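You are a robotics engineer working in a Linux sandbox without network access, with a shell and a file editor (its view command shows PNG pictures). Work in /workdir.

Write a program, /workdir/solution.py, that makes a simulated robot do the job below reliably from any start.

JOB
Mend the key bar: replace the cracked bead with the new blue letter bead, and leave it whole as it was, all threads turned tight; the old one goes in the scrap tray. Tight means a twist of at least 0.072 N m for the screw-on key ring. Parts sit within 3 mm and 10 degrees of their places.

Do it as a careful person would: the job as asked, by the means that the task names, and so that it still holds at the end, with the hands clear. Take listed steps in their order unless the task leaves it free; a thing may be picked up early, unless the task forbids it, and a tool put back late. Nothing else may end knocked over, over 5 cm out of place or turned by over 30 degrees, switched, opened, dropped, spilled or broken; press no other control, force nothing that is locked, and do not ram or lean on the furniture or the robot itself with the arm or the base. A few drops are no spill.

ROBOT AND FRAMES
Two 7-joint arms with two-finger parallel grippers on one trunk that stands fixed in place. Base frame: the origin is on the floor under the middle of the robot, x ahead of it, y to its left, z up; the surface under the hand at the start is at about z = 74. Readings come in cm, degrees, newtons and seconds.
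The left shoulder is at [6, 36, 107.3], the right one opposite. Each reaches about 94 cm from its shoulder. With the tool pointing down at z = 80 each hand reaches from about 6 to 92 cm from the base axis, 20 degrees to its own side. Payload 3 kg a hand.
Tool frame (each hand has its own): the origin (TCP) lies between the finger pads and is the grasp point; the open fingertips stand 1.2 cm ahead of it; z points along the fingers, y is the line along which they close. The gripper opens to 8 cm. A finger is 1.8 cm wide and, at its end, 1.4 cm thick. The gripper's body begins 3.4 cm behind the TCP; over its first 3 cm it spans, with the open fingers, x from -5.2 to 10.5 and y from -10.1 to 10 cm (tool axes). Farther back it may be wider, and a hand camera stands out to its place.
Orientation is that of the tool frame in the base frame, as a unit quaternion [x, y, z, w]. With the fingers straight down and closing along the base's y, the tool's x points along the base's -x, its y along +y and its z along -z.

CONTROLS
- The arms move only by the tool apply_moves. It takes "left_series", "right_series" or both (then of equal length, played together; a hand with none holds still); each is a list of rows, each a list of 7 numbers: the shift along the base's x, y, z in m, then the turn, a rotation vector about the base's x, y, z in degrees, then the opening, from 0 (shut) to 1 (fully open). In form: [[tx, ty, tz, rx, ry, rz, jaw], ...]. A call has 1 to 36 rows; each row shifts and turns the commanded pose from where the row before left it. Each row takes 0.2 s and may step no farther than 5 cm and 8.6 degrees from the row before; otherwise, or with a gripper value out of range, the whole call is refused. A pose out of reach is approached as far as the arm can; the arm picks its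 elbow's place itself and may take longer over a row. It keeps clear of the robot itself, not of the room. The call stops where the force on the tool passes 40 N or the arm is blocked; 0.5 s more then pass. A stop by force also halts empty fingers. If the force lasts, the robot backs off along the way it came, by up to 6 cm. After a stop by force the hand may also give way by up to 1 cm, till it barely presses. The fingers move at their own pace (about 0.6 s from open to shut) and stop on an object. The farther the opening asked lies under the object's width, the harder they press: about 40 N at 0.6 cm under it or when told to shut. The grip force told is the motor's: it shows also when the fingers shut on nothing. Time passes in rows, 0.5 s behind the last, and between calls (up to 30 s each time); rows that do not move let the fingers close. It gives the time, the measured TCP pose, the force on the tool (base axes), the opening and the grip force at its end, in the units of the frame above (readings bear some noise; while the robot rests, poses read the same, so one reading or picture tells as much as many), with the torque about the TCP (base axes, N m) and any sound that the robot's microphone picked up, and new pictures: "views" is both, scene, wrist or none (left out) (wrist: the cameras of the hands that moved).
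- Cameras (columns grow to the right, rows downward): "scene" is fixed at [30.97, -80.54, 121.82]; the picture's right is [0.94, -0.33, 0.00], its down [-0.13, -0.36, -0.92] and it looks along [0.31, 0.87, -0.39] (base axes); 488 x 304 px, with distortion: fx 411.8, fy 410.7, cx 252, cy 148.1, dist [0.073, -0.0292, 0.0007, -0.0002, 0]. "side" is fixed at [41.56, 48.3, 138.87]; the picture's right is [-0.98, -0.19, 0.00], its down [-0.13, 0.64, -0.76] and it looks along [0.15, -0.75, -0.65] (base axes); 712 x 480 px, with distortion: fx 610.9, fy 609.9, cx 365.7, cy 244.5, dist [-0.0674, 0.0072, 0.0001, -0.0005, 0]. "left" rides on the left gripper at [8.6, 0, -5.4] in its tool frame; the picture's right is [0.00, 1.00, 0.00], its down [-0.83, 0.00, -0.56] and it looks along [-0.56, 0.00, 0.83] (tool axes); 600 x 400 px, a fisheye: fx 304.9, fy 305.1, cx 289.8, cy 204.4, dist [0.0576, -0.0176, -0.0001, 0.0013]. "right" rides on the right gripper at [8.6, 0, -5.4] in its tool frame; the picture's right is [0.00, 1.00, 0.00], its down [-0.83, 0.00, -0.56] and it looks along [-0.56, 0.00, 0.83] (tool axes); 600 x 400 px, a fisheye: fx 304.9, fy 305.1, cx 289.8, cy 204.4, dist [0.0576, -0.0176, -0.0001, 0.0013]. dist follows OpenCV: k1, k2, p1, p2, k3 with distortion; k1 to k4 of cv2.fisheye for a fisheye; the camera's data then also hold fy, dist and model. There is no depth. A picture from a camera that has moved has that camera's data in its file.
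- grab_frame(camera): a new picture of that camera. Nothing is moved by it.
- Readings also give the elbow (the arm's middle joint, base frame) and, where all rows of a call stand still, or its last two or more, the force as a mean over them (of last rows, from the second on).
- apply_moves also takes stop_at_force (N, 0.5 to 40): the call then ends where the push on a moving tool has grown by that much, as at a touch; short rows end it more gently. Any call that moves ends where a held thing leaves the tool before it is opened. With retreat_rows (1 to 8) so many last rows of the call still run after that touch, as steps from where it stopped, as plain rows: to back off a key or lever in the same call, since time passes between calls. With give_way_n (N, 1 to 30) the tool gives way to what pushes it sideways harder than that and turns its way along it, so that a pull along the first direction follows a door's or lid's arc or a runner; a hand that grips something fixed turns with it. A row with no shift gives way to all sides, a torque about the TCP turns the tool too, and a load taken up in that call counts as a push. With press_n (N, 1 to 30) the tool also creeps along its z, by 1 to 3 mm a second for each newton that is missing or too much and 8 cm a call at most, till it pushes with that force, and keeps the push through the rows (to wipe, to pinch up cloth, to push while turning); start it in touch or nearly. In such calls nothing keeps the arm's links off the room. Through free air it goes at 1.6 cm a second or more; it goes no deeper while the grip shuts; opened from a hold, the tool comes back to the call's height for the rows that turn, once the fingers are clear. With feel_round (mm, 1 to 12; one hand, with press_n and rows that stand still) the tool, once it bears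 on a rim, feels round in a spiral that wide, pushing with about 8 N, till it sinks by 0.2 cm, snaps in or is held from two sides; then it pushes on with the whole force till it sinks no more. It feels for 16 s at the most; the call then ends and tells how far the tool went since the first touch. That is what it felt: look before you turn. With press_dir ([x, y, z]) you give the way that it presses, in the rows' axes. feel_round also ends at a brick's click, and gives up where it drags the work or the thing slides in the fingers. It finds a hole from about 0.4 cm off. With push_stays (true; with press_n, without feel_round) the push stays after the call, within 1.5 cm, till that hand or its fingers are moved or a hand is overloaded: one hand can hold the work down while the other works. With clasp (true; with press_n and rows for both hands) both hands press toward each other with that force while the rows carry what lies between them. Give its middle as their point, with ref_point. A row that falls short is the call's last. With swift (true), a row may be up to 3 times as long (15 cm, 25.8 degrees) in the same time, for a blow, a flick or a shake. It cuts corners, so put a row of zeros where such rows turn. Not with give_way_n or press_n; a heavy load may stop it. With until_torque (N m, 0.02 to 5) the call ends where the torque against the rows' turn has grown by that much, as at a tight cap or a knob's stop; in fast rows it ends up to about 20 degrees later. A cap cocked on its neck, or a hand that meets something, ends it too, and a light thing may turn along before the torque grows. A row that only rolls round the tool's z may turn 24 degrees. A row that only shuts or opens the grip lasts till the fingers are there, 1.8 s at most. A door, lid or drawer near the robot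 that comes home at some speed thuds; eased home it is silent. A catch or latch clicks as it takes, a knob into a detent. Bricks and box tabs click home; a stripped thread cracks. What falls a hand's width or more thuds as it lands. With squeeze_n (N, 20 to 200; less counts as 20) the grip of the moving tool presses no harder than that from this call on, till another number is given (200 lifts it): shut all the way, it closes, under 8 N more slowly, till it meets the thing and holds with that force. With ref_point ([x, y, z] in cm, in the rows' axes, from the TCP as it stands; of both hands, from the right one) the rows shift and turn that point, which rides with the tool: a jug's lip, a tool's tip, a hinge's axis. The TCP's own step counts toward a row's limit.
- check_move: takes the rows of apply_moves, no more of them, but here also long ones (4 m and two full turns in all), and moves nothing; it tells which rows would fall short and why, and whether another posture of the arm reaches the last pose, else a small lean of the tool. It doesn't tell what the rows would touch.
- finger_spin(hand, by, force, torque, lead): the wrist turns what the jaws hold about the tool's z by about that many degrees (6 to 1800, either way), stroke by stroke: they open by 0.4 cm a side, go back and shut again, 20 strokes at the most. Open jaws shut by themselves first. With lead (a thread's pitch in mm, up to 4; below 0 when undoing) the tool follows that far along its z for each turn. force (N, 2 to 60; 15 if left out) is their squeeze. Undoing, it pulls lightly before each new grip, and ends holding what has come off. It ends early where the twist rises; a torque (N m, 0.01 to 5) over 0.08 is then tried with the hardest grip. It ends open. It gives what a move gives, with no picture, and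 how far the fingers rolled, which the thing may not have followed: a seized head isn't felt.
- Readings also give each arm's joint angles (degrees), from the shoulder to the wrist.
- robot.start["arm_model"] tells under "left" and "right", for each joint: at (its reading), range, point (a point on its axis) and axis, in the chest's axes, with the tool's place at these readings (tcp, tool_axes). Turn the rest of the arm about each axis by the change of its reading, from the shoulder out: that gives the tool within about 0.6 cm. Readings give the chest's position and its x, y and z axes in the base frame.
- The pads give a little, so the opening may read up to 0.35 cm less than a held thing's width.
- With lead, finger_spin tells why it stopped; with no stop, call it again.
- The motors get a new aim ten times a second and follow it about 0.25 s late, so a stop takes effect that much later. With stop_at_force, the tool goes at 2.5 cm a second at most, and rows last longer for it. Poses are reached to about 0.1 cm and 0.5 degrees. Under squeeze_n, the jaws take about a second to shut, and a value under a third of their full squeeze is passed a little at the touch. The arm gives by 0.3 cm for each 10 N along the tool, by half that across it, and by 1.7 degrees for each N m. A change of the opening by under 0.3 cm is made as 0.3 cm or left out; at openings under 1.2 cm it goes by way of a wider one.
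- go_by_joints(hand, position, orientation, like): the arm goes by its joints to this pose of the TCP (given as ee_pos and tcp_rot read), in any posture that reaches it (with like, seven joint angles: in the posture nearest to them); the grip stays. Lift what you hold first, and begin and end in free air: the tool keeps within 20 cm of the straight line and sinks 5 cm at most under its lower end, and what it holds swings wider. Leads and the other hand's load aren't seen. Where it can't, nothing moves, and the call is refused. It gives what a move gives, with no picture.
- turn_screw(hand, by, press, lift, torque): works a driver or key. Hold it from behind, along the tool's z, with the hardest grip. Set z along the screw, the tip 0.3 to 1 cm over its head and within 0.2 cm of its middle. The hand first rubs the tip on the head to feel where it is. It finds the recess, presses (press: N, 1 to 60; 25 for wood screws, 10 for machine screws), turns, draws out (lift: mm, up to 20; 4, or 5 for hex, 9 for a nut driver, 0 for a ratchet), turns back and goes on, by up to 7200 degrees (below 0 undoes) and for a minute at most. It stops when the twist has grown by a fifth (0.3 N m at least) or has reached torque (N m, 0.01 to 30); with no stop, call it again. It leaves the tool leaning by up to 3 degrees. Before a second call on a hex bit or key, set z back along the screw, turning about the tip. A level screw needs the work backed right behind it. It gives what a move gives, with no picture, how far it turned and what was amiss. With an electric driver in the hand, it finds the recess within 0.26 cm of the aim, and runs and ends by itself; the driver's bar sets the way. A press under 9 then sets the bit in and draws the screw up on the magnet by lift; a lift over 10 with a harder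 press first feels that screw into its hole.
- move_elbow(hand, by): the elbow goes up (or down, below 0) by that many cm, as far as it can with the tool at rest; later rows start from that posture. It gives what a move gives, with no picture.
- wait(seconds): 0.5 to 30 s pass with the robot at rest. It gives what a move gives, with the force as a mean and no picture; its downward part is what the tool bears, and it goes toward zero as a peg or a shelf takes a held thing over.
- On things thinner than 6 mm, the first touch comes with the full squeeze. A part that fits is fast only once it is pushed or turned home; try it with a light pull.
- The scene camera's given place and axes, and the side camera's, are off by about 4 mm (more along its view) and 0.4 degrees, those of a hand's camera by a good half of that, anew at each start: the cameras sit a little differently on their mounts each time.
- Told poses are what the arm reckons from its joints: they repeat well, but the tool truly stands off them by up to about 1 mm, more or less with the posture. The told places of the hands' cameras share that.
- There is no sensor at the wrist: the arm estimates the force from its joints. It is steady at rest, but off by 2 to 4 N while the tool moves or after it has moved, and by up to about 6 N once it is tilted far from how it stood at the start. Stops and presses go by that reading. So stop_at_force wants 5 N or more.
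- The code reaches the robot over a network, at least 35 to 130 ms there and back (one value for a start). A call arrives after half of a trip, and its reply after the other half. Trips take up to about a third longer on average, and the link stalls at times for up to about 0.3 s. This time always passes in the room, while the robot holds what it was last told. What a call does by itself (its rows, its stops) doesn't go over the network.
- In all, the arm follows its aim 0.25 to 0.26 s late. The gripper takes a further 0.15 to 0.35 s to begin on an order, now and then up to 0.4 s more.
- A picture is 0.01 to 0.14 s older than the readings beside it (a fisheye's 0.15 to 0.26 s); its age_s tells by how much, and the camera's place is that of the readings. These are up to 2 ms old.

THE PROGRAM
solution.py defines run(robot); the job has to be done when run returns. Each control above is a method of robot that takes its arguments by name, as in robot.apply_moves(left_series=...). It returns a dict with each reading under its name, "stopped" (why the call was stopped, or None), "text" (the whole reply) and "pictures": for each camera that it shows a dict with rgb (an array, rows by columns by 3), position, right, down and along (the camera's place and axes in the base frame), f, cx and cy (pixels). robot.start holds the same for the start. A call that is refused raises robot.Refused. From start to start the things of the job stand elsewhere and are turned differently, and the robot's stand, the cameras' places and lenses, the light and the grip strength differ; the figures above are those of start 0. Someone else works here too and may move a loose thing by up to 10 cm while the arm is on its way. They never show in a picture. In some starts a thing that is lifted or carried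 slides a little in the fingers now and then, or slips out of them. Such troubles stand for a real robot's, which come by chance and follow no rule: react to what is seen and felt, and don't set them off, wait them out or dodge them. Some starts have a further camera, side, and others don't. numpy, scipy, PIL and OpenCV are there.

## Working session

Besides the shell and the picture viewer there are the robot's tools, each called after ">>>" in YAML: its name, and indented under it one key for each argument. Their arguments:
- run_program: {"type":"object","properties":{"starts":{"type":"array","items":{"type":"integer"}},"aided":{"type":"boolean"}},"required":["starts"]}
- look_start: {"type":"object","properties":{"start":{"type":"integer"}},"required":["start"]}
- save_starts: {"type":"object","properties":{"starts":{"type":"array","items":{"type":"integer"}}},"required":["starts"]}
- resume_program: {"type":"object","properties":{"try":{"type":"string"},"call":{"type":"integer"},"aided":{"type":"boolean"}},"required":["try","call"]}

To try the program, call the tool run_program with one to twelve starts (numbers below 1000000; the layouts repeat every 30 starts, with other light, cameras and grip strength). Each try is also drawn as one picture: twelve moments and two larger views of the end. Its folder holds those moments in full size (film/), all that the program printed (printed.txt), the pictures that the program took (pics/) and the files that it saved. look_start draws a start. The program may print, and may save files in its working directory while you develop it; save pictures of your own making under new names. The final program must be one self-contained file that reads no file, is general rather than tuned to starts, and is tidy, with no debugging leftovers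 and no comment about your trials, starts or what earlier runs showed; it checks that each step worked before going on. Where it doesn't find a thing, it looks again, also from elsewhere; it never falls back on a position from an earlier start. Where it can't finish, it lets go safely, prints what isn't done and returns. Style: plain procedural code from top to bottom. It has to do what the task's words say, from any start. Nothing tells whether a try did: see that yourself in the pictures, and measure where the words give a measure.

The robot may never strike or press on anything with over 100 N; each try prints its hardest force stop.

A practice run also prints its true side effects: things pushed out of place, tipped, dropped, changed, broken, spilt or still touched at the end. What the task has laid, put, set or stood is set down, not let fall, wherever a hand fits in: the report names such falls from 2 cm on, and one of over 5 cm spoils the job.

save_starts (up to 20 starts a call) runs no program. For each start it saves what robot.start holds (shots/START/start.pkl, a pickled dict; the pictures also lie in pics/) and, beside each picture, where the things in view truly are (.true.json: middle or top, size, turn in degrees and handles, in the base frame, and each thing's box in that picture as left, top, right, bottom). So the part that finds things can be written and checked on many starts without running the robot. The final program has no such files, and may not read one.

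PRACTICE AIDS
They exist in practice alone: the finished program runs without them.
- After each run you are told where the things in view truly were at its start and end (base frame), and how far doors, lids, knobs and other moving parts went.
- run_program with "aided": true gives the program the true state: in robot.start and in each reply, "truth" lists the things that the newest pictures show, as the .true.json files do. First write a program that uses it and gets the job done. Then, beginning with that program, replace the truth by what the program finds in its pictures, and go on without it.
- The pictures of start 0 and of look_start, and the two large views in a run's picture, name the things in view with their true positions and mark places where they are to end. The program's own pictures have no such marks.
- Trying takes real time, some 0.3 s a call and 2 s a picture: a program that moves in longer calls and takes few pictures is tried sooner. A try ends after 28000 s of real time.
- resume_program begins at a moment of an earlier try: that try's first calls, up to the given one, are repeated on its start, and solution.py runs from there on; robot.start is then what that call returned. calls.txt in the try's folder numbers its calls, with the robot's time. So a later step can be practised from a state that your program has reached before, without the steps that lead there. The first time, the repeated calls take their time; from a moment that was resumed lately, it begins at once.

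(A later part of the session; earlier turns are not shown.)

```bash
cd /workdir && cat dev/a_head.py dev/b_move.py
```

```text
"""Mend the key bar: swap its cracked bead for the new blue one.

Lengths are in cm, angles in degrees, all in the base frame. A part's pose is
(x, y, height of its underside, yaw). A hand's pose is (x, y, z, yaw, lean):
at yaw 0 its camera is on the robot's side, and a positive lean tips the
fingers toward the camera's side, which lifts the camera.
"""
import itertools
import math
import re
import time

import cv2
import numpy as np
from scipy.ndimage import maximum_filter1d
from scipy.optimize import least_squares
from scipy.spatial.transform import Rotation

TABLE = 74.0
BOARD = TABLE + 0.9
TRAY_FLOOR = TABLE + 0.4
TRAY_RIM = TABLE + 2.2
TRAY_HALF = np.array([5.0, 4.0])
STAND = [((5.5, 1.15), TABLE + 0.6), ((3.5, 3.0), TABLE + 1.2), ((2.0, 2.0), TABLE + 2.7)]
ROD_TOP = TABLE + 12.7
THREAD_START = TABLE + 12.35
SEAT = {'cracked': TABLE + 8.3, 'new': TABLE + 8.3, 'red': TABLE + 9.7, 'star': TABLE + 11.1, 'ring': TABLE + 12.0}
LOW = TABLE + 6.2
OVER_ROD = ROD_TOP + 2.9
OVER_RING = ROD_TOP + 6.0
HIGH = TABLE + 36.0
SURVEY = [(50, -26), (66, -26), (66, 0), (50, 0)]
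REST = {'left': (42, 36), 'right': (42, -36)}

# For each part: hue, spread of hue and least saturation with the table taken as grey, the turn that
# leaves it looking the same, its width in the jaws, the TCP's height over its underside and the opening for it.
NAME = {'ring': 'key ring', 'star': 'star bead', 'red': 'red bead', 'cracked': 'cracked bead', 'new': 'new bead'}
CUBES = ('cracked', 'new', 'red')
FALLEN = {'ring': 'toppled', 'star': 'on edge'}
COLOUR = {'ring': (42, 17, 0.3), 'toppled': (42, 17, 0.3), 'star': (341, 22, 0.28), 'on edge': (341, 22, 0.28),
          'star over red': (335, 20, 0.32), 'red': (357, 20, 0.42), 'cracked': (208, 20, 0.43), 'new': (208, 20, 0.43)}
PERIOD = {'ring': 180, 'toppled': 360, 'star': 72, 'on edge': 180, **dict.fromkeys(CUBES, 90)}
WIDTH = {'ring': 1.41, 'star': 2.26, **dict.fromkeys(CUBES, 1.35)}
GRIP_HEIGHT = {'ring': 1.62, 'toppled': 1.31, 'star': 1.36, 'on edge': 1.9, **dict.fromkeys(CUBES, 1.45)}
OPEN = {'ring': 3.7, 'toppled': 4.2, 'star': 3.7, 'on edge': 3.9, **dict.fromkeys(CUBES, 3.0)}
STAR_OFF_CENTRE = 0.12
HOOP_MIDDLE = 2.57
PITCH = 0.07
TIGHT = 0.11
TIGHTENING_TURN = 26
SOCKET_PLAY = 4
LIFTED, PRESSED = 0.3, -0.12
SEARCH = [(0, 0), (0.14, 0), (-0.14, 0), (0, 0.13), (0, -0.13), (0.28, 0), (-0.28, 0)]

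# Ways to stand up what lies on its side: the lean to take it, the lean to put it down, its place along the pads.
TIPPING = {'toppled': [(48, -38, -0.6)], **dict.fromkeys((*CUBES, 'on edge'), [(-20, 44, 0.0), (40, -24, -0.4)])}

# Middle of a finger pad as the hand camera sees it with the jaws wide open, in the tool frame.
PAD = np.array([0.333, 4.382, 0.155])
UP = np.array([0.0, 0.0, 1.0])
SHORT = 'out of reach'

state = {}


def circle(count, radius, first=0.0):
    angles = np.radians(first + np.arange(count) * 360 / count)
    return radius * np.stack([np.cos(angles), np.sin(angles)], axis=1)


def prism(outline, low, high):
    return np.array([[x, y, z] for x, y in outline for z in (low, high)])


def block(xs, ys, zs):
    return np.stack(np.meshgrid(xs, ys, zs), axis=-1).reshape(-1, 3)


# Points whose hull is each part's shape ('toppled' is the ring on its side, 'on edge' the star on two tips),
# and the directions to compare outlines in.
CUBE = np.vstack([block((-1, 1), (-1, 1), (-1, 1)) * (0.57 + 0.13 * axis) for axis in np.eye(3)]) + 0.7 * UP
HOOP = np.array([[(1.17 + a) * c, b, HOOP_MIDDLE + (1.17 + a) * s] for c, s in circle(28, 1) for a, b in circle(8, 0.19)])
RING = np.vstack([prism(circle(20, 0.71), 0, 1.38), HOOP])
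SHAPE = {'ring': RING, 'toppled': Rotation.from_euler('zy', [90, 99], degrees=True).apply(RING - HOOP_MIDDLE * UP) + 0.51 * UP,
         'star': prism(circle(5, 1.29, -90), 0.17, 0.65), 'on edge': prism(circle(5, 1.29), -0.24, 0.24)[:, ::-1] + 1.05 * UP,
         **dict.fromkeys(CUBES, CUBE)}
COMPASS = circle(24, 1)

# Points on the hand behind its fingers, in the tool frame: body, box, camera and neck; and points round the wrist joint.
BODY = np.vstack([block(np.linspace(-2.3, 2.3, 5), np.linspace(-10.1, 10.1, 21), [-3.4, -4.7]),
                  block([-3.3, 3.3], np.linspace(-10.1, 10.1, 21), [-5.8, -7.3, -8.8, -10.3]),
                  block([-5.3, -4.0], [-1.5, 0, 1.5], [-4.4, -6.0, -7.5, -9.0]),
                  [(x, y, z) for x, z in ((9.6, -4.5), (11, -6.7), (7.5, -6), (6, -7), (4.5, -8), (9.5, -9)) for y in (-1.5, 0, 1.5)],
                  prism(circle(20, 4.8), -11.5, -14), prism(circle(20, 5.6), -16.5, -19), prism(circle(20, 5.6), -22, -25)])
WRIST = np.vstack([prism(circle(12, 6.5), 0, -2.5), prism(circle(8, 4.0), -5.0, -6.0)])


def heading(yaw):
    return np.array([math.cos(math.radians(yaw)), math.sin(math.radians(yaw))])


def yaw_of(way):
    return math.degrees(math.atan2(way[1], way[0]))


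def nearest(yaw, period, wanted):
    return yaw + period * round((wanted - yaw) / period)


def apart(a, b):
    return float(np.linalg.norm(np.asarray(a)[:2] - np.asarray(b)[:2]))


def beyond(places, middle, yaw, half):
    """How far these places lie outside a rectangle; below 0 inside it."""
    return (np.abs((places[..., :2] - middle[:2]) @ np.array([heading(yaw), heading(yaw + 90)]).T) - half).max(axis=-1)


# ---------------------------------------------------------------- the arm and the room

def reading(name):
    return state['readings'][state['hand'] + '_' + name]


def tcp():
    return np.array(reading('ee_pos'), float)


def aim():
    return state['aim'][state['hand']].copy()


def attitude(yaw, lean):
    return Rotation.from_euler('ZY', [yaw, lean + 180], degrees=True)


def shoulder():
    return state['shoulder'][state['hand']]


def bearing(xy):
    return yaw_of(np.asarray(xy)[:2] - shoulder()[:2])


def easy_yaw():
    return 90 if state['hand'] == 'right' else -90


def middle_yaw(xy):
    """The yaw in the middle of the hand's range over this place."""
    return bearing(xy) + easy_yaw() / 2


def wrist(pose):
    axis = attitude(*pose[3:]).apply(UP)
    neck = np.asarray(pose[:3]) - 20.7 * axis
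    inward = np.cross(np.cross(axis, shoulder() - neck), axis)
    return neck + 8.8 * inward / np.linalg.norm(inward)


def within_reach(pose):
    """Whether the arm's lengths and its last joint allow this pose."""
    low, high = state['roll_range'][state['hand']]
    return (low + 12 < (bearing(pose) - pose[3]) * np.sign(easy_yaw()) < high - 12
            and np.linalg.norm(wrist(pose) - shoulder()) < 71.8)


def finger_points(pose, gap):
    across = gap / 2 + np.linspace(0.2, 1.4, 4)
    return pose[:3] + attitude(*pose[3:]).apply(block(np.linspace(-0.9, 0.9, 5), [*across, *-across], [1.2, 0, -1.7]))


def body_points(pose):
    return np.vstack([pose[:3] + attitude(*pose[3:]).apply(BODY), wrist(pose) + WRIST])


def before_card(xy):
    foot, behind = state['card']
    return (foot - np.asarray(xy)[..., :2]) @ behind


def tall_things(places, margin):
    """The height of the rod, its beads and the sloping card over these places, all grown by the margin."""
    off = np.linalg.norm(places[..., :2] - state['rod'], axis=-1) - margin
    bar = np.where(off < 0.5, ROD_TOP + margin, np.where(off < 1.2, state['stack top'] + margin, TABLE))
    return np.maximum(bar, TABLE + np.minimum((margin + 0.3 - before_card(places)) * 2.7, 27))


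def lowest(pose):
    """The least height at which the hand, placed and turned like this, passes safely over everything."""
    points = np.vstack([finger_points(pose, 2.0), body_points(pose)])
    return pose[2] + np.max(np.maximum(tall_things(points, 1.6), LOW - 1.2) - points[:, 2])


# ---------------------------------------------------------------- moving

def take_aim_from_readings():
    """Notes the measured pose as the commanded one, as the robot does after a stop."""
    turn = Rotation.from_quat(reading('tcp_rot'))
    yaw, lean, _ = (turn * attitude(0, 0).inv()).as_euler('ZYX', degrees=True)
    state['aim'][state['hand']] = np.array([*tcp(), nearest(yaw, 360, middle_yaw(tcp())), lean])
    state['turn'][state['hand']] = turn


def rows_along(way, step, turn_step):
    """Rows from the commanded pose straight through each pose of the way, with shifts in whole tenths of a mm."""
    rows, start, before = [], aim(), state['turn'][state['hand']]
    for goal in way:
        change, askew = goal - start, (before * attitude(*start[3:]).inv()).as_rotvec()
        only_rolls = np.abs([*change[:3], start[4], goal[4], *askew]).max() < 0.005
        turn = (np.linalg.norm(change[3:]) + math.degrees(np.linalg.norm(askew))) / max(turn_step, 22.5 * only_rolls)
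        count = max(1, math.ceil(max(np.linalg.norm(change[:3]) / step, turn) - 1e-6))
        shares = np.arange(count + 1) / count
        shifts = np.diff(np.round(start[:3] - aim()[:3] + np.outer(shares, change[:3]), 2), axis=0) / 100
        for share, shift in zip(shares[1:], shifts):
            after = Rotation.from_rotvec(askew * (1 - share)) * attitude(*(start + share * change)[3:])
            roll = (after * before.inv()).as_rotvec(degrees=True)
            rows.append([*shift.round(4).tolist(), *roll.tolist(), min(state['gap'][state['hand']] / 8, 1)])
            before = after
        start = goal
    return rows


def follow(way, step=3.0, guard=None):
    """Moves the hand through these poses. Gives the reason for a stop, or None."""
    hand, rows = state['hand'], rows_along(way, step, 8.0)
    options = {'stop_at_force': guard} if guard else {}
    for first in range(0, len(rows), 36):
        reply = state['robot'].apply_moves(**{hand + '_series': rows[first:first + 36]}, **options)
        state['readings'].update(reply)
        stop = reply['stopped'] or (SHORT if SHORT in reply['text'] else None)
        if stop:
            if 'as far along' in stop:
                state['aim'][hand][2] = tcp()[2]
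            else:
                take_aim_from_readings()
            if 'left the tool' in stop:
                state['readings'].update(state['robot'].wait(seconds=0.6))
            return stop
    state['aim'][hand], state['turn'][hand] = way[-1], attitude(*way[-1][3:])
    return None


def go(xy=None, z=None, yaw=None, lean=None, gap=None, step=3.0):
    """A straight move through free air, taken up again if it is interrupted. What is left out stays."""
    goal = aim()
    for index, value in ((slice(0, 2), xy), (2, z), (3, yaw), (4, lean)):
        if value is not None:
            goal[index] = value
    if gap is not None:
        state['gap'][state['hand']] = float(gap)
    if all(follow([goal], step) not in (None, SHORT) for _ in range(3)):
        raise RuntimeError('the arm is blocked')


def lower(z, step=0.5):
    """Goes down by feel; tells whether the hand got there. A stop without a lasting push is passed over."""
    for _ in range(3):
        stop = follow([aim() + np.eye(5)[2] * (z - aim()[2])], step, guard=7)
        if not stop or 'left the tool' in stop:
            return not stop
        touched = tcp()[2]
        if touched < z + 0.08:
            return True
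        follow([aim() - np.eye(5)[2] * min(0.4, touched - z)], 0.07, guard=7)
        if tcp()[2] > touched - 0.12:
            return False
    return False


def rise():
    if aim()[2] < OVER_RING - 0.05:
        go(z=OVER_RING)


def drawn_in(xy):
    return shoulder()[:2] + min(apart(xy, shoulder()), 72) * heading(bearing(xy))


def travel(xy, z, yaw, lean=0.0):
    """Goes across at height z, and higher where something tall is in the way. Stops where a held part is lost.

    At the edge of its reach the hand does its turning upright and farther in. Tells whether it arrived."""
    held, stop = state['held'], None
    for _ in range(3):
        corners = np.array([[*aim()[:2], z, *aim()[3:]], [*xy, z, yaw, lean]])
        if stop == SHORT or not all(within_reach(pose) for pose in np.linspace(*corners, 12)):
            corners = np.array([corners[0], *[[*drawn_in(pose), z, pose[3], 0] for pose in corners], corners[1]])
        way = np.vstack([np.linspace(a, b, 2 + int(max(apart(a, b) / 2.2, np.linalg.norm((b - a)[3:]) / 7.9)))
                         for a, b in zip(corners, corners[1:])])
        way[:, 2] = maximum_filter1d([max(z, lowest(pose)) for pose in way], 3)
        stop = follow(way)
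        if not stop or held and not carries(held):
            break
    return not stop


def settle(xy):
    """Brings the measured TCP onto xy, ending with a downward step like the descent that follows."""
    for _ in range(3):
        error = np.asarray(xy) - tcp()[:2]
        if np.linalg.norm(error) < 0.04:
            return
        z = aim()[2]
        go(xy=aim()[:2] + error, z=z + 0.15)
        go(z=z)


def holds(kind):
    """Whether the jaws stand at this part's proper width."""
    return abs(reading('finger_gap') - WIDTH[kind]) < 0.2


def let_lie(kind):
    """Notes that the part has left the hand here."""
    state['held'], state['loose'][kind] = None, np.array([*tcp()[:2], TABLE, aim()[3]])


def carries(kind):
    """Whether the part is still in the jaws, in any way."""
    if state['held'] == kind and reading('finger_gap') < 0.15:
        note('LOST', kind, tcp(), held=kind)  #DEV
        let_lie(kind)
    return state['held'] == kind


def arm_agrees(pose):
    """Whether the robot itself says that it can come down to this pose."""
    rows = rows_along([pose + (0, 0, 6, 0, 0), pose], 10.0, 30.0)
    short = re.search(r'fall short: row ([\d, ]+)', state['robot'].check_move(**{state['hand'] + '_series': rows})['text'])
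    return not short or int(short[1].split(',')[-1]) < len(rows) - 1


def rest():
    rise()
    if aim()[2] < HIGH - 8:
        go(xy=drawn_in(aim()) - 4 * heading(bearing(aim())), z=HIGH - 8)
    go(xy=REST[state['hand']], z=HIGH, yaw=0, lean=0, gap=8.0, step=4.0)


def other_hand():
    return 'left' if state['hand'] == 'right' else 'right'


def use(hand):
    """Sends the working hand away and goes on with the other."""
    if hand != state['hand']:
        rest()
        state['hand'] = hand
        if hand not in state['lens']:
            survey()
```

```bash
cd /workdir && cat dev/c_see.py
```

```text
# ---------------------------------------------------------------- seeing

def distortion(pic, angle):
    return 1 + sum(k * angle ** (2 * n + 2) for n, k in enumerate(pic['dist']))


def axes(pic):
    return np.array([pic['right'], pic['down'], pic['along']])


def project(pic, points):
    seen = (np.asarray(points, float) - pic['position']) @ axes(pic).T
    radius = np.hypot(seen[..., 0], seen[..., 1]) + 1e-9
    angle = np.arctan2(radius, seen[..., 2])
    scale = angle * distortion(pic, angle) / radius
    return seen[..., :2] * scale[..., None] * (pic['f'], pic['fy']) + (pic['cx'], pic['cy'])


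def at_height(pic, pixel, z):
    """The point at height z that this pixel shows."""
    flat = (np.asarray(pixel) - (pic['cx'], pic['cy'])) / (pic['f'], pic['fy'])
    angle = radius = np.linalg.norm(flat) + 1e-9
    for _ in range(6):
        angle = radius / distortion(pic, angle)
    ray = np.array([*(flat * math.sin(angle) / radius), math.cos(angle)]) @ axes(pic)
    return pic['position'] + ray * (z - pic['position'][2]) / min(ray[2], -0.05)


def sample(pic, points, image=None):
    pixels = project(pic, points).astype(np.float32)
    return cv2.remap(pic['image'] if image is None else image, pixels[..., 0], pixels[..., 1], cv2.INTER_LINEAR)


def snapshot():
    time.sleep(0.3)
    return state['robot'].grab_frame(camera=state['hand'])['pictures'][state['hand']]


def develop(pic):
    gain, offset = state['lens'][state['hand']]
    return {**pic, 'position': pic['position'] + offset @ axes(pic),
            'image': cv2.GaussianBlur((pic['rgb'] * gain).astype(np.float32), (0, 0), 0.6)}


def look():
    return develop(snapshot())


def calibrate(pics):
    """White balance from the table's colour, and the camera's true place from the finger pads."""
    pixels = np.vstack([cv2.blur(pic['rgb'], (5, 5))[10:270:4, 100:500:4].reshape(-1, 3) for pic in pics]) + 1.0
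    tint, middle = pixels[:, [0, 2]] / pixels[:, 1:2], np.array([1.03, 1.15])
    for radius in (0.12, 0.08, 0.05, 0.03, 0.03):
        table = (np.linalg.norm(tint - middle, axis=1) < radius) & (pixels[:, 1] > 50)
        middle = np.median(tint[table], axis=0)
    gain = 1 / (np.array([middle[0], 1, middle[1]]) * np.median(pixels[table, 1]))
    pic = pics[-1]
    pads = tcp() + Rotation.from_quat(reading('tcp_rot')).apply([PAD * (1, -1, 1), PAD])
    brightest = cv2.GaussianBlur(np.max([(p['rgb'] * gain).mean(axis=2) for p in pics], axis=0), (0, 0), 0.8)
    seen = []
    for column, row in project(pic, pads).astype(int):
        window = brightest[row - 45:row + 60, column - 45:column + 45]
        dark = window < 0.6 * np.percentile(window, 8) + 0.4 * np.percentile(window, 65)
        dark = cv2.morphologyEx(dark.astype(np.uint8), cv2.MORPH_OPEN, np.ones((5, 5), np.uint8))
        _, _, sizes, centres = cv2.connectedComponentsWithStats(dark)
        seen.append(centres[1 + np.argmax(sizes[1:, 4])] + (column - 45, row - 45))
    offset = least_squares(lambda o: (project({**pic, 'position': pic['position'] + o @ axes(pic)}, pads) - seen).ravel(),
                           np.zeros(3)).x
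    state['lens'][state['hand']] = gain, offset
    note('lens', 1 / gain, offset)  #DEV


def survey(back=0, aside=0):
    """Pictures of the work place from high up, taken from the hand's own side."""
    pics, places = [], [(x - back, (y + aside) * np.sign(easy_yaw())) for x, y in SURVEY]
    rise()
    for xy in sorted([places, places[::-1]], key=lambda way: apart(way[0], aim()))[0]:
        go(xy=xy, z=HIGH, yaw=0, lean=0, step=4.0)
        pics.append(snapshot())
    if state['hand'] not in state['lens']:
        calibrate(pics)
    return [develop(pic) for pic in pics]


def hsv(image):
    return cv2.split(cv2.cvtColor(np.maximum(image, 1e-3).astype(np.float32), cv2.COLOR_RGB2HSV))


def coloured(image, kind):
    wanted, spread, least = COLOUR[kind]
    hue, saturation, _ = hsv(image + 0.1)
    off = ((hue - wanted + 180) % 360 - 180) / spread
    return (saturation * (1 - off ** 2) > least).astype(np.uint8)


def without_rim(pic):
    """The picture with long strips of the ring's colour painted grey: the bead board's wooden rim has that colour."""
    hue, saturation, value = hsv(pic['image'] + 0.1)
    wooden = ((hue > 30) & (hue < 49) & (saturation > 0.22)).astype(np.float32)
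    half, rim = int(3.5 * pic['f'] / (pic['position'][2] - TABLE + 5)), np.zeros_like(wooden)
    for end in (half * circle(90, 1)[:45]).round().astype(int):
        line = cv2.line(np.zeros((2 * half + 1,) * 2, np.float32), half - end, half + end, 1)
        rim += cv2.filter2D((cv2.filter2D(wooden, -1, line / line.sum()) > 0.9).astype(np.float32), -1, line)
    rim = cv2.dilate(rim, np.ones((3, 3), np.uint8)) > 0.5
    return {**pic, 'image': np.where(rim[..., None], 0.8 * value[..., None], pic['image'])}


def shape_at(kind, pose):
    c, s = heading(pose[3])
    return SHAPE[kind] @ np.array([[c, s, 0], [-s, c, 0], [0, 0, 1]]) + pose[:3]


def outline(pic, kind, pose, margin):
    """How far the part's colour reaches in each direction, within a margin (cm) round its expected picture."""
    pixels = project(pic, shape_at(kind, pose))
    shown = ((pixels > 6) & (pixels < np.array(pic['rgb'].shape[1::-1]) - 7)).all(axis=1)
    shown = shown[(pixels @ COMPASS.T).argmax(axis=0)]
    if kind == 'star' and abs(pose[2] - SEAT['star']) < 1:
        kind, shown = 'star over red', shown & (COMPASS[:, 1] > -0.75)
    if shown.mean() < 0.45:
        return None
    margin = 1.5 + margin * pic['f'] / np.linalg.norm(pose[:3] - pic['position'])
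    low = np.maximum(pixels.min(axis=0) - margin, 0).astype(int)
    high = (pixels.max(axis=0) + margin).astype(int) + 1
    crop = cv2.resize(pic['image'][low[1]:high[1], low[0]:high[0]], None, fx=3, fy=3, interpolation=cv2.INTER_CUBIC)
    hull = cv2.convexHull(((pixels - low) * 3 + 1).astype(np.int32))
    inside = cv2.fillConvexPoly(np.zeros(crop.shape[:2], np.uint8), hull, 1)
    near = cv2.polylines(inside.copy(), [hull], True, 1, int(6 * margin))
    mask = cv2.morphologyEx(coloured(crop, kind) & near, cv2.MORPH_OPEN, np.ones((4, 4), np.uint8))
    _, labels = cv2.connectedComponents(cv2.dilate(mask, np.ones((9, 9), np.uint8)))
    covered = np.bincount(labels[(mask & inside) > 0], minlength=labels.max() + 1)
    if covered.sum() < 0.12 * inside.sum():
        return None
    points = (np.argwhere((covered > 0.15 * covered.max())[labels] & (mask > 0))[:, ::-1] - 1) / 3 + low
    return np.where(shown, (points @ COMPASS.T).max(axis=0) + 0.5, np.nan)


def fit(pics, kind, guess, margins):
    """Fits a part's pose to its outlines. Gives the misfit in pixels, endless if the part isn't there, and the pose."""
    pose, yaws = np.array(guess, float), np.arange(0, PERIOD[kind], min(PERIOD[kind] / 4, 45))
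    for margin in margins:
        outlines = [outline(pic, kind, pose, margin) for pic in pics]
        if any(seen is None for seen in outlines):
            return math.inf, pose

        def misfit(trial):
            expected = [(project(pic, shape_at(kind, trial)) @ COMPASS.T).max(axis=0) for pic in pics]
            return np.nan_to_num(np.ravel(expected) - np.ravel(outlines))

        best = min((least_squares(misfit, pose + (0, 0, 0, yaw), loss='soft_l1', f_scale=0.7, x_scale=(0.1, 0.1, 0.1, 5))
                    for yaw in yaws), key=lambda result: result.cost)
        pose, yaws = best.x, [0]
    pose[3] = nearest(pose[3], PERIOD[kind], guess[3])
    note('fit', kind, pose, round(np.percentile(np.abs(best.fun), 75), 1), part=kind, pose=pose)  #DEV
    return np.percentile(np.abs(best.fun), 75), pose


def sightings(pics, kind, z):
    """Places at height z where several pictures agree on a spot of the part's colour, the best seen first."""
    spots = []
    for index, pic in enumerate(pics):
        mask = cv2.morphologyEx(coloured(pic['image'], kind), cv2.MORPH_CLOSE, np.ones((5, 5), np.uint8))
        _, _, sizes, centres = cv2.connectedComponentsWithStats(mask)
        for size, centre in zip(sizes[1:, 4], centres[1:]):
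            point = at_height(pic, centre, z)
            area = size * (np.linalg.norm(point - pic['position']) / pic['f']) ** 2
            if size >= 6 and 0.25 < area < 9 and apart(point, pic['position']) < 60:
                spots.append((index, point[:2]))
    groups = [{index: other for index, other in spots if apart(other, point) < 1.3} for _, point in spots]
    places = []
    for group in sorted(groups, key=len, reverse=True):
        place = np.mean(list(group.values()), axis=0)
        if len(group) >= min(2, len(pics)) and all(apart(place, other) > 2 for other in places):
            places.append(place)
    return places


def faces(pose):
    return [UP, *(np.array([*heading(pose[3] + turn), 0]) for turn in (0, 90, 180, 270))]


def lettering(pics, pose, normal, top):
    """The white on one face of a cube, drawn with this direction as its top, and how squarely that face is seen."""
    middle = pose[:3] + 0.55 * UP + (0.68, 0.68, 0.85) * normal
    squareness = [(pic['position'] - middle) @ normal / np.linalg.norm(pic['position'] - middle) for pic in pics]
    steps = np.linspace(-0.8, 0.8, 97)
    image = sample(pics[np.argmax(squareness)], middle + steps[:, None, None] * top + steps[:, None] * np.cross(top, normal))
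    return image.min(axis=2) / np.median(image.max(axis=2)), max(squareness)


def learn_letter(pics, pose):
    image, _ = max((lettering(pics, pose, normal, UP) for normal in faces(pose)[1:]), key=lambda face: face[1])
    return (image + image[::-1])[15:-15, 15:-15]


def top_of_cube(pics, kind, pose):
    """The direction in which the tops of a cube's letters point.

    The blue letter reads the same upside down, and a bead that was stood up by the hand has not turned right over."""
    def likeness(top):
        seen = [lettering(pics, pose, normal, top) for normal in faces(pose) if abs(normal @ top) < 0.5]
        return sum((cv2.matchTemplate(image, state['letter'][kind], cv2.TM_CCOEFF_NORMED).max() - 0.65) * squareness
                   for image, squareness in seen if squareness > 0.3)

    note('letters', kind, np.round([likeness(top) for top in faces(pose) + [-UP]], 2))  #DEV
    return max(faces(pose) + [-UP] * (kind == 'red' and kind not in state['stood']), key=likeness)


def plan_view(pics, middle, half, cell, z, test):
    """For a square of cells at height z: the share of the pictures showing a cell in which it passes the test."""
    steps = np.arange(-half, half + cell / 2, cell)
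    xs, ys = np.meshgrid(middle[0] + steps, middle[1] + steps, indexing='ij')
    points = np.dstack([xs, ys, np.full_like(xs, z)])
    passed, shown = np.zeros(xs.shape), np.zeros(xs.shape)
    for pic in pics:
        column, row = np.moveaxis(project(pic, points), -1, 0)
        in_view = (column > 5) & (column < 580) & (row > 3) & (row < 280)
        passed += in_view & test(*hsv(sample(pic, points, cv2.GaussianBlur(pic['image'], (0, 0), 1.0))))
        shown += in_view
    return passed / np.maximum(shown, 1), points[..., :2]


def is_table(hue, saturation, value):
    return (value > 0.3) & ((saturation < 0.055) | ((saturation < 0.25) & (hue > 215) & (hue < 330)))


def is_board(hue, saturation, value):
    return (value > 0.3) & (hue > 35) & (hue < 74) & (saturation > 0.1) & (saturation < 0.6)


def is_paper(hue, saturation, value):
    return (value > 0.7) & (hue > 40) & (hue < 95) & (saturation > 0.07) & (saturation < 0.3)


def is_grey(hue, saturation, value):
    return (value > 0.15) & (hue > 66) & (hue < 200) & (saturation > 0.04) & (saturation < 0.25)


def find_card(pics):
    """The foot of the card behind the bar, as a point and the direction that leads behind it."""
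    share, cells = plan_view(pics, state['rod'] + (14, 0), 24, 0.5, TABLE, is_paper)
    paper = (share > 0.6) & (cells[..., 0] > state['rod'][0] + 7)
    paper = cv2.morphologyEx(paper.astype(np.uint8), cv2.MORPH_OPEN, np.ones((2, 2), np.uint8))
    count, labels, sizes, _ = cv2.connectedComponentsWithStats(cv2.dilate(paper, np.ones((2, 2), np.uint8)))
    if count < 2 or sizes[1:, 4].max() < 600:
        return state['rod'] + (60, 0), heading(0)
    points = cells[labels == 1 + np.argmax(sizes[1:, 4])]
    fronts = {yaw: np.percentile(points @ heading(yaw), 0.5) for yaw in range(-30, 31, 2)}
    yaw = max(fronts, key=lambda y: np.sum(points @ heading(y) < fronts[y] + 1.5))
    return fronts[yaw] * heading(yaw), heading(yaw)


def find_tray(pics, middle, half):
    """The pose of the grey rectangle of the tray's size that has table round it, or None."""
    grey, cells = plan_view(pics, middle, half, 0.25, TRAY_RIM, is_grey)
    table, _ = plan_view(pics, middle, half, 0.25, TRAY_RIM, is_table)
    offsets = block(np.arange(-8, 8.1, 0.25), np.arange(-8, 8.1, 0.25), [0])[:, 1::-1]
    best_score, best = 0.58, None
    for yaw in range(0, 180, 5):
        outside = beyond(offsets, np.zeros(2), yaw, TRAY_HALF).reshape(65, 65)
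        inside, around = (band / band.sum() for band in (outside < -0.1, (outside > 0.1) & (outside < 1.1)))
        score = (cv2.filter2D(grey, -1, inside - around, borderType=cv2.BORDER_CONSTANT)
                 - np.maximum(0.7 - cv2.filter2D(table, -1, around, borderType=cv2.BORDER_CONSTANT), 0))
        if score.max() > best_score:
            best_score, best = score.max(), np.array([*cells.reshape(-1, 2)[score.argmax()], TRAY_FLOOR, yaw])
    note('tray', best, round(best_score, 2))  #DEV
    return best


def look_round(xy, z, yaw):
    """Two pictures from over a place, a quarter turn apart; the second is taken at the yaw given."""
    first = yaw + (90 if yaw < middle_yaw(xy) else -90)
    if apart(xy, aim()) > 1.5 or aim()[2] < z - 0.05 or abs(aim()[4]) > 2:
        travel(xy, z, first)
    go(yaw=first, lean=0)
    go(xy=xy, z=z)
    pics = [look()]
    go(yaw=yaw)
    return pics + [look()]


def side_view(pic, across, heights, ahead=0.0):
    """The picture of an upright sheet through the rod that faces the camera."""
    side = pic['right'][:2] / np.linalg.norm(pic['right'][:2])
    foot = state['rod'] + ahead * (pic['position'][:2] - state['rod']) / apart(pic['position'], state['rod'])
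    return sample(pic, np.array([[[*(foot + offset * side), z] for offset in across] for z in heights])), side


def centre_on(pics, low, high, width):
    """Corrects the rod's place by the brass of this width that shows between two heights. Tells whether it did."""
    across, sides, offsets = np.arange(-1.2, 1.201, 0.02), [], []
    for pic in pics:
        image, side = side_view(pic, across, np.linspace(low, high, 24))
        brass = [across[row > 0] for row in coloured(image, 'ring')]
        middles = [(row[0] + row[-1]) / 2 for row in brass if len(row) and abs(row[-1] - row[0] - width) < 0.18]
        note('side', len(middles), np.round(np.percentile(middles or [9], [10, 50, 90]), 3), np.median([np.ptp(r) for r in brass if len(r)] or [0]).round(2))  #DEV
        if len(middles) < 6:
            return False
        sides.append(side)
        offsets.append(np.median(middles))
    state['rod'] = state['rod'] + np.linalg.solve(sides, offsets)
    note('rod', state['rod'], rod=1)  #DEV
    return True


def star_under(pics, ring):
    """The yaw of the star bead, from those of its tips that show beside the ring's cap."""
    angles, pink, spots = [], [], circle(120, 1.05)
    for pic in pics:
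        clear = np.abs(spots @ pic['right'][:2]) > 0.85
        image = sample(pic, np.pad(spots[clear], ((0, 0), (0, 1)))[None] + ring[:3] - 0.55 * UP)[0]
        angles += (3 * np.flatnonzero(clear)).tolist()
        pink += ((image[:, 0] - image[:, 1]) / image.sum(axis=1)).tolist()
    return max(range(54, 126), key=lambda yaw: np.corrcoef(pink, np.cos(5 * np.radians(np.array(angles) + 90 - yaw)))[0, 1])


def lower_cubes(pics):
    """The yaw of the cubes that stay on the bar: the one at which the lines between their colours run level."""
    sheet = block(np.arange(-0.5, 0.51, 0.05), SEAT['new'] - np.arange(0.9, 3.4, 0.04), [0]).reshape(-1, 21, 3)

    def sharpness(pic, yaw):
        facing = nearest(yaw, 90, yaw_of(pic['position'][:2] - state['rod']))
        image = sample(pic, sheet @ [[*heading(facing + 90), 0], UP, UP] + (*(state['rod'] + 0.7 * heading(facing)), 0))
        return np.sum(np.diff((image - image.mean(axis=2, keepdims=True)).mean(axis=1), axis=0) ** 2)

    return max(range(55, 126), key=lambda yaw: sum(sharpness(pic, yaw) for pic in pics))


def jaw_middle():
    """How far the middle between the gripping fingers stands from the TCP along the tool's y."""
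    pic, turn = look(), Rotation.from_quat(reading('tcp_rot'))
    finger = block(np.linspace(-0.8, 0.8, 9), reading('finger_gap') / 2 + np.arange(0.1, 1.6, 0.04), [0.2])

    def likeness(shift):
        both = [sample(pic, (tcp() + turn.apply(finger * (1, sign, 1) + (0, shift, 0)))[None]) for sign in (1, -1)]
        return np.corrcoef([np.sqrt(image.mean(axis=2)[0]) for image in both])[0, 1]

    note('jaw', round(max(np.arange(-0.2, 0.201, 0.01), key=likeness), 2))  #DEV
    return max(np.arange(-0.2, 0.201, 0.01), key=likeness)
```

```bash
cd /workdir && cat dev/d_plan.py; cat dev/wrap.py; cat dig.py
```

```text
# ---------------------------------------------------------------- choosing poses and places

def fixtures(places):
    """The height of the tray and of the bar's stand over these places, 0 elsewhere."""
    outside = beyond(places, state['tray'], state['tray'][3], TRAY_HALF)
    heights = np.where(outside < -0.5, TRAY_FLOOR, np.where(outside < 0.3, TRAY_RIM, 0))
    for half, top in STAND:
        heights = np.where(beyond(places, state['rod'], state['home']['ring'], half) < 0, top, heights)
    return heights


def ground_plan(pics, middle, part):
    """Heights of what lies round a place, as (corner, cells), leaving out the part that is being handled."""
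    table, cells = plan_view(pics, middle, 24, 0.25, TABLE, is_table)
    board, _ = plan_view(pics, middle, 24, 0.25, BOARD, is_board)
    heights = np.where(table > 0.3, TABLE, np.where(board > 0.3, BOARD, TABLE + 2.7)).astype(np.float32)
    heights = cv2.morphologyEx(heights, cv2.MORPH_CLOSE, np.ones((4, 4), np.uint8))
    if part != state['held']:
        heights[np.linalg.norm(cells - middle[:2], axis=-1) < OPEN[part] / 2 + 0.1] = middle[2]
    heights = np.where(fixtures(cells) > 0, fixtures(cells), heights)
    for kind, pose in state['loose'].items():
        if kind != part:
            heights[np.linalg.norm(cells - pose[:2], axis=-1) < 1.2] = pose[2] + SHAPE[kind][:, 2].max() + 0.2
    return cells[0, 0], np.maximum(cv2.dilate(heights, np.ones((3, 3), np.uint8)), tall_things(cells, 0))


def overlap(ground, pose, gap):
    """How much of the hand would be in the things round it at this pose; endless if that is the bar or the card.

    A wall that the shutting jaws would catch along with the part counts far more."""
    (corner, heights), body = ground, body_points(pose) - 0.4 * UP
    if (body[:, 2] < tall_things(body, 0.5)).any():
        return math.inf
    points = np.vstack([finger_points(pose, gap), body])
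    rows, columns = np.clip(np.round((points[:, :2] - corner) / 0.25).astype(int), 0, len(heights) - 1).T
    between = pose[:3] + attitude(*pose[3:]).apply(block([0], np.linspace(-gap, gap, 20) / 2, [1.0]))
    return np.clip(heights[rows, columns] - points[:, 2], 0, 1).sum() + 20 * np.clip(fixtures(between) - between[:, 2], 0, 1).sum()


def choose(ground, options, limit, tried=()):
    """Of options (reluctance, pose, gap, ...), the best one that the arm reaches, if its cost stays under the limit.

    Poses like those that were tried before cost more."""
    best, refusals = None, 0
    for reluctance, pose, gap, *more in sorted(options, key=lambda option: option[0]):
        if reluctance >= limit or refusals > 30:
            break
        if within_reach(pose):
            cost = (reluctance + 2 * overlap(ground, pose, gap)
                    + 3 * sum(apart(pose, old) < 1 and apart(pose[3:], old[3:]) < 15 for old in tried))
            if cost < limit and arm_agrees(pose):
                best, limit = (pose, gap, *more), cost - 0.2
            refusals += cost < limit
    note('choice', refusals, round(limit + .2, 1), *best, round(overlap(ground, *best[:2]), 1)) if best else note('nochoice', refusals, limit, len(options))  #DEV
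    return best


def yaws_like(yaw, period):
    return [nearest(yaw, period, 0) + turn for turn in np.arange(-360, 361, period)]


def pose_for(point, yaw, lean, hold):
    """The hand's pose that has this point at the place hold of the tool frame."""
    return np.array([*(point - attitude(yaw, lean).apply(hold)), yaw, lean])


def square_hold(kind):
    return np.array([0, STAR_OFF_CENTRE * (kind == 'star'), 0.75])


def grips(shape, pose, leans=(0,), skews=(0,), shifts=(0,), rake=0):
    """Ways to take a part, as options whose last item is where in the tool frame the part is then held.

    With a rake the jaws come down wide open and to one side, and one finger slides the part to their middle."""
    options, point = [], pose[:3] + (GRIP_HEIGHT[shape] - 0.75) * UP
    for lean, skew, shift in itertools.product(leans, skews, shifts):
        cos, sin = heading(lean)
        hold = square_hold(shape) + (shift, rake * (4 - OPEN[shape] / 2), 0.45 - (0.45 - 0.9 * abs(sin) - shift * sin) / cos)
        for yaw in yaws_like(pose[3] + skew, min(PERIOD[shape], 180)):
            reluctance = abs(lean) / 20 + abs(skew) / 20 + abs(shift) + 3 * max(0, hold[2] - 1.1) + abs(yaw - pose[3]) / 200
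            options += [(reluctance + OPEN[shape] - min(gap, OPEN[shape]), pose_for(point, yaw, lean, hold), gap, hold)
                        for gap in ([8.0] if rake else [OPEN[shape], OPEN[shape] - 0.6])]
    return options


def free_spots():
    """Places on the bare table with room for the hand all round, the handiest first; the table's front is shunned."""
    share, cells = plan_view(state['views'], state['rod'], 22, 0.5, TABLE, is_table)
    free = (share > 0.4) & (fixtures(cells) == 0)
    room = 0.5 * cv2.distanceTransform(np.pad(free, 1).astype(np.uint8), cv2.DIST_L2, 5)[1:-1, 1:-1]
    for kind, pose in state['loose'].items():
        if kind != state['held']:
            room = np.minimum(room, np.linalg.norm(cells - pose[:2], axis=-1) - 1.4)
    distance = np.linalg.norm(cells - state['rod'], axis=-1)
    usable = (distance > 11) & (distance < 22) & (before_card(cells) > 13) & (room > 2.5)
    for hand in ('right', state['hand']):
        usable &= np.linalg.norm(cells - state['shoulder'][hand][:2], axis=-1) < 76
    if not usable.any():
        raise RuntimeError('there is no free place on the table')
    wanted = 13.2 if holds(state['held']) else 15.5
    trouble = (np.maximum(distance - wanted, 5 * (wanted - distance)) - 8 * np.minimum(room, 4.5)
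               + 2 * np.maximum(state['rod'][0] - 7 - cells[..., 0], 0))
    return cells[usable][np.argsort(trouble[usable])]




# ---- dev logging
np.set_printoptions(precision=2, suppress=True, linewidth=250)
LOG = open('log.txt', 'w'); DEV = {'n': 0, 'truth': [], 'clock': 0, 'pic': 0}
TN = {'ring': 'screw-on key ring', 'toppled': 'screw-on key ring', 'star': 'star bead', 'on edge': 'star bead', 'red': 'letter bead', 'new': 'letter bead', 'cracked': 'cracked bead'}
def _tr(name, near):
    c = [t for t in DEV['truth'] if t['name'] == name and 'centre' in t]
    return min(c, key=lambda t: np.linalg.norm(np.array(t['centre']) - near)) if c else None
def note(*a, part=None, pose=None, held=None, rod=None, everything=None):
    o = ' '.join(str(x) for x in a).replace('array', '').replace('np.float64', '')
    if part:
        t = _tr(TN[part], pose[:3] + (0, 0, .7))
        if t: o += f"  ERR {pose - (*t['centre'][:2], t['foot_top_z'][0], nearest(t['yaw'] + 180 * (part == 'star'), PERIOD[part], pose[3]))} tilt{t['tilt']}"
    if rod:
        t = _tr('bead bar', np.zeros(3))
        if t: o += f"  ERR {state['rod'] - t['centre'][:2]} yaw{t['yaw']} tilt{t['tilt']}"
    if held and DEV.get('aided'):
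        state['robot'].grab_frame(camera=state['hand'])
        t = _tr(TN[held], tcp() - (0, 0, .7)); b = _tr('bead bar', np.zeros(3))
        if t: o += f"  HELD {np.array([*t['centre'][:2], t['foot_top_z'][0]]) - tcp()} yaw{t['yaw']} tilt{t['tilt']}"
        st = _tr('star bead', tcp())
        if st and held == 'ring' and apart(st['centre'], tcp()) < 3: o += f" STAR{st['yaw']} RED{_tr('letter bead', tcp())['yaw']}"
        if b and apart(b['centre'], tcp()) < 3: o += f" BAR z{b['foot_top_z'][0]} yaw{b['yaw']} tilt{b['tilt']}"
    print(f"{DEV['clock']:.0f} #{DEV['n']} {o}", file=LOG, flush=True)
class Wrap:
    def __init__(s, r): s.r = r; s.start = r.start; s.Refused = r.Refused; DEV['aided'] = 'truth' in r.start
    def __getattr__(s, name):
        def f(**k):
            try: r = getattr(s.r, name)(**k)
            except s.r.Refused as e:
                note('REFUSED', name, e, str(k)[:300]); raise
            DEV['n'] += 1; DEV['clock'] = r.get('clock', DEV['clock'])
            if name == 'grab_frame': DEV['truth'] = r.get('truth', [])
            h = [l for l in r['text'].split('\n') if 'heard' in l]
            if name == 'apply_moves' and (r['stopped'] or h): note('STOP', (r['stopped'] or '')[:70], h or '', r[state['hand'] + '_ee_pos'], r[state['hand'] + '_wrist_force'])
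            if name == 'apply_moves' and SHORT in r['text']: note('SHORT', [l for l in r['text'].split('\n') if SHORT in l][0][50:200], r[state['hand'] + '_ee_pos'], aim())
            return r
        return f
def restore(robot, rod, loose, home=None, hand='right'):
    import pickle
    old = pickle.load(open('/workdir/shots/0/start.pkl', 'rb')) if 'arm_model' not in robot.start else robot.start
    robot.start = {**{k: old[k] for k in ('arm_model',)}, **robot.start}
    begin(robot); state['hand'] = hand; state['undone'] = .35; state['others'] = []
    state['letter'] = pickle.load(open('/workdir/dev/letters.pkl', 'rb'))
    state['rod'] = np.array(rod, float); state['card'] = state['rod'] + (60, 0), heading(0)
    for h in ('left', 'right'): state['gap'][h] = state['readings'][h + '_finger_gap']
    if state['gap'][hand] < 3: go(gap=3.7)
    go(z=max(OVER_RING, aim()[2])); go(gap=8)
    state['views'] = survey(); state['card'] = find_card(state['views']); state['tray'] = find_tray(state['views'], state['rod'] + (0, 3), 32)
    state['loose'] = {k: np.array([*v, TABLE, 90.]) for k, v in loose.items()}
    state['home'] = home or dict(ring=90, star=94, red=93, cracked=93, new=93)
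def yaws_now(tag):
    if not DEV['aided']: return
    r = state['robot'].grab_frame(camera=state['hand'])
    T = sorted([t for t in r['truth'] if 'centre' in t and apart(t['centre'], state['rod']) < 1.5], key=lambda t: t['foot_top_z'][0])
    note(tag, [(t['name'][:2], int(t['yaw'])) for t in T], 'barz', T[0]['foot_top_z'][0] if T else None, reading('finger_gap'), reading('wrist_force'))
def let_fall(kind, xy, z, yaw, lean):
    travel(xy, max(z, LOW), yaw, lean); lower(z); go(gap=5); state['held'] = None
    state['loose'][kind] = np.array([*tcp()[:2], TABLE, 0]); rise(); go(lean=0); note('=== FELL', kind, held=kind)
def shot(tag):
    from PIL import Image
    Image.fromarray(state['robot'].grab_frame(camera='scene')['pictures']['scene']['rgb']).save(f'{tag}.png')
_run = run
def run(robot):
    try: (DEVRUN if 'DEVRUN' in globals() else _run)(Wrap(robot))
    except Exception:
        import traceback; note(traceback.format_exc()); print(traceback.format_exc()[-600:])
    if DEV['aided']:
        for c in ('right', 'scene'):
            r = robot.grab_frame(camera=c)
            note(c, [(t['name'][:6], t['yaw'], t['tilt'], t['foot_top_z'][0]) for t in r['truth'] if 'centre' in t and 'rod' in state and apart(t['centre'], state['rod']) < 1.5])
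    note('END')
import sys,re,glob,os,numpy as np
# digest of logs: N=14 python3 dig.py RUN [starts]
def nums(s): return np.array([float(x) for x in re.findall(r'-?\d+\.?\d*(?:e[-+]?\d+)?',s)])
ds=[f'runs/{sys.argv[1]}_start{s}' for s in sys.argv[2:]] or sorted(glob.glob(f'runs/{sys.argv[1]}_start*'),key=lambda d:int(d.split('start')[1]))
for d in ds:
    L=open(d+'/log.txt').read().split('\n'); out=[]; spins=0; ent=''
    for l in L:
        m=re.match(r'(\d+) #(\d+) (.*)',l)
        if not m: out.append(l[:150]) if l.strip() else 0; continue
        t,n,b=m.groups(); b=re.sub(r' +',' ',b); w=b.split()[0]; tag=f'[{t}s#{n}] '
        if w=='STOP':
            if ('changed by' not in b and 'left the tool' not in b) or 'heard' in b: out.append(tag+re.sub(r'stopped in row \d+ |\(\w+ hand\): ','',b)[:130])
        elif w in('LOST','REFUSED','Traceback','SHORT','nochoice','==='): out.append(tag+b[:130])
        elif w=='fit':
            mis=float(b.split(']')[1].split()[0])
            e=nums(b.split('ERR')[1].split('tilt')[0]) if 'ERR' in b else np.zeros(4)
            tilt=int(b.split('tilt')[1]) if 'ERR' in b else 0
            k=b.split()[1]
            if k=='on': pass
            elif (k=='toppled')!=(tilt>45) and k in('ring','toppled'):
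                if mis<3: out.append(tag+b[:120])
            elif mis>2.8 or abs(e[:2]).max()>.35 and k!='toppled' or abs(e[3])>7 and tilt<5 and k!='ring': out.append(tag+b[:120])
        elif w=='rod' and 'ERR' in b and abs(nums(b.split('ERR')[1])[:2]).max()>.19: out.append(tag+b[:100])
        elif w=='aim' and ' 0 0 ' not in b: out.append(tag+b[:110])
        elif w=='aim' and 'HELD' in b:
            h=nums(b.split('HELD')[1]); z=-1.62 if 'ring' in b else -1.45
            if abs(h[2]-z)>.17 or h[4]>2: out.append(tag+'SLID '+b[:12]+b.split('HELD')[1][:40])
        elif w=='choice':
            c=nums(b)
            if c[1]>2.5 or abs(c[7])>0 and 0: out.append(tag+b[:100])
        elif w=='gripped' and not(1.25<float(b.split()[2])<1.5 or 2.15<float(b.split()[2])<2.35): out.append(tag+b[:120])
        elif w=='setting' and abs(float(b.split()[2]))>.25: out.append(tag+b[:110])
        elif w=='seat' and abs(float(b.split()[1]))>.25: out.append(tag+b[:110])
        elif w=='off': ent+=f' off{float(b.split()[2]):.0f}'
        elif w=='pinch': ent+=f' p{b.split()[1][0]}{float(b.split()[2]):.0f}/{b.split()[4]}'
        elif w=='spin':
            spins+=1
            if 'None' not in b[:60]: ent+=f' spin{spins}@{nums(b)[3]:.0f}'
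        elif w=='right': ent+=' END '+' '.join(f"{a[:1]}{float(y):.0f}"+(f't{tl}' if tl not in('0','1') else '') for a,y,tl in re.findall(r"\('([\w\- ]+)', (-?[\d.]+), (\d+)",b))
        elif w=='END': ent+=f' {t}s'
    P=open(d+'/printed.txt').read().strip().split('\n')
    print(d[5:],ent,'|',' '.join(P[-2:])[:150]); [print('    ',o) for o in out[:int(os.environ.get('N',14))]]
```

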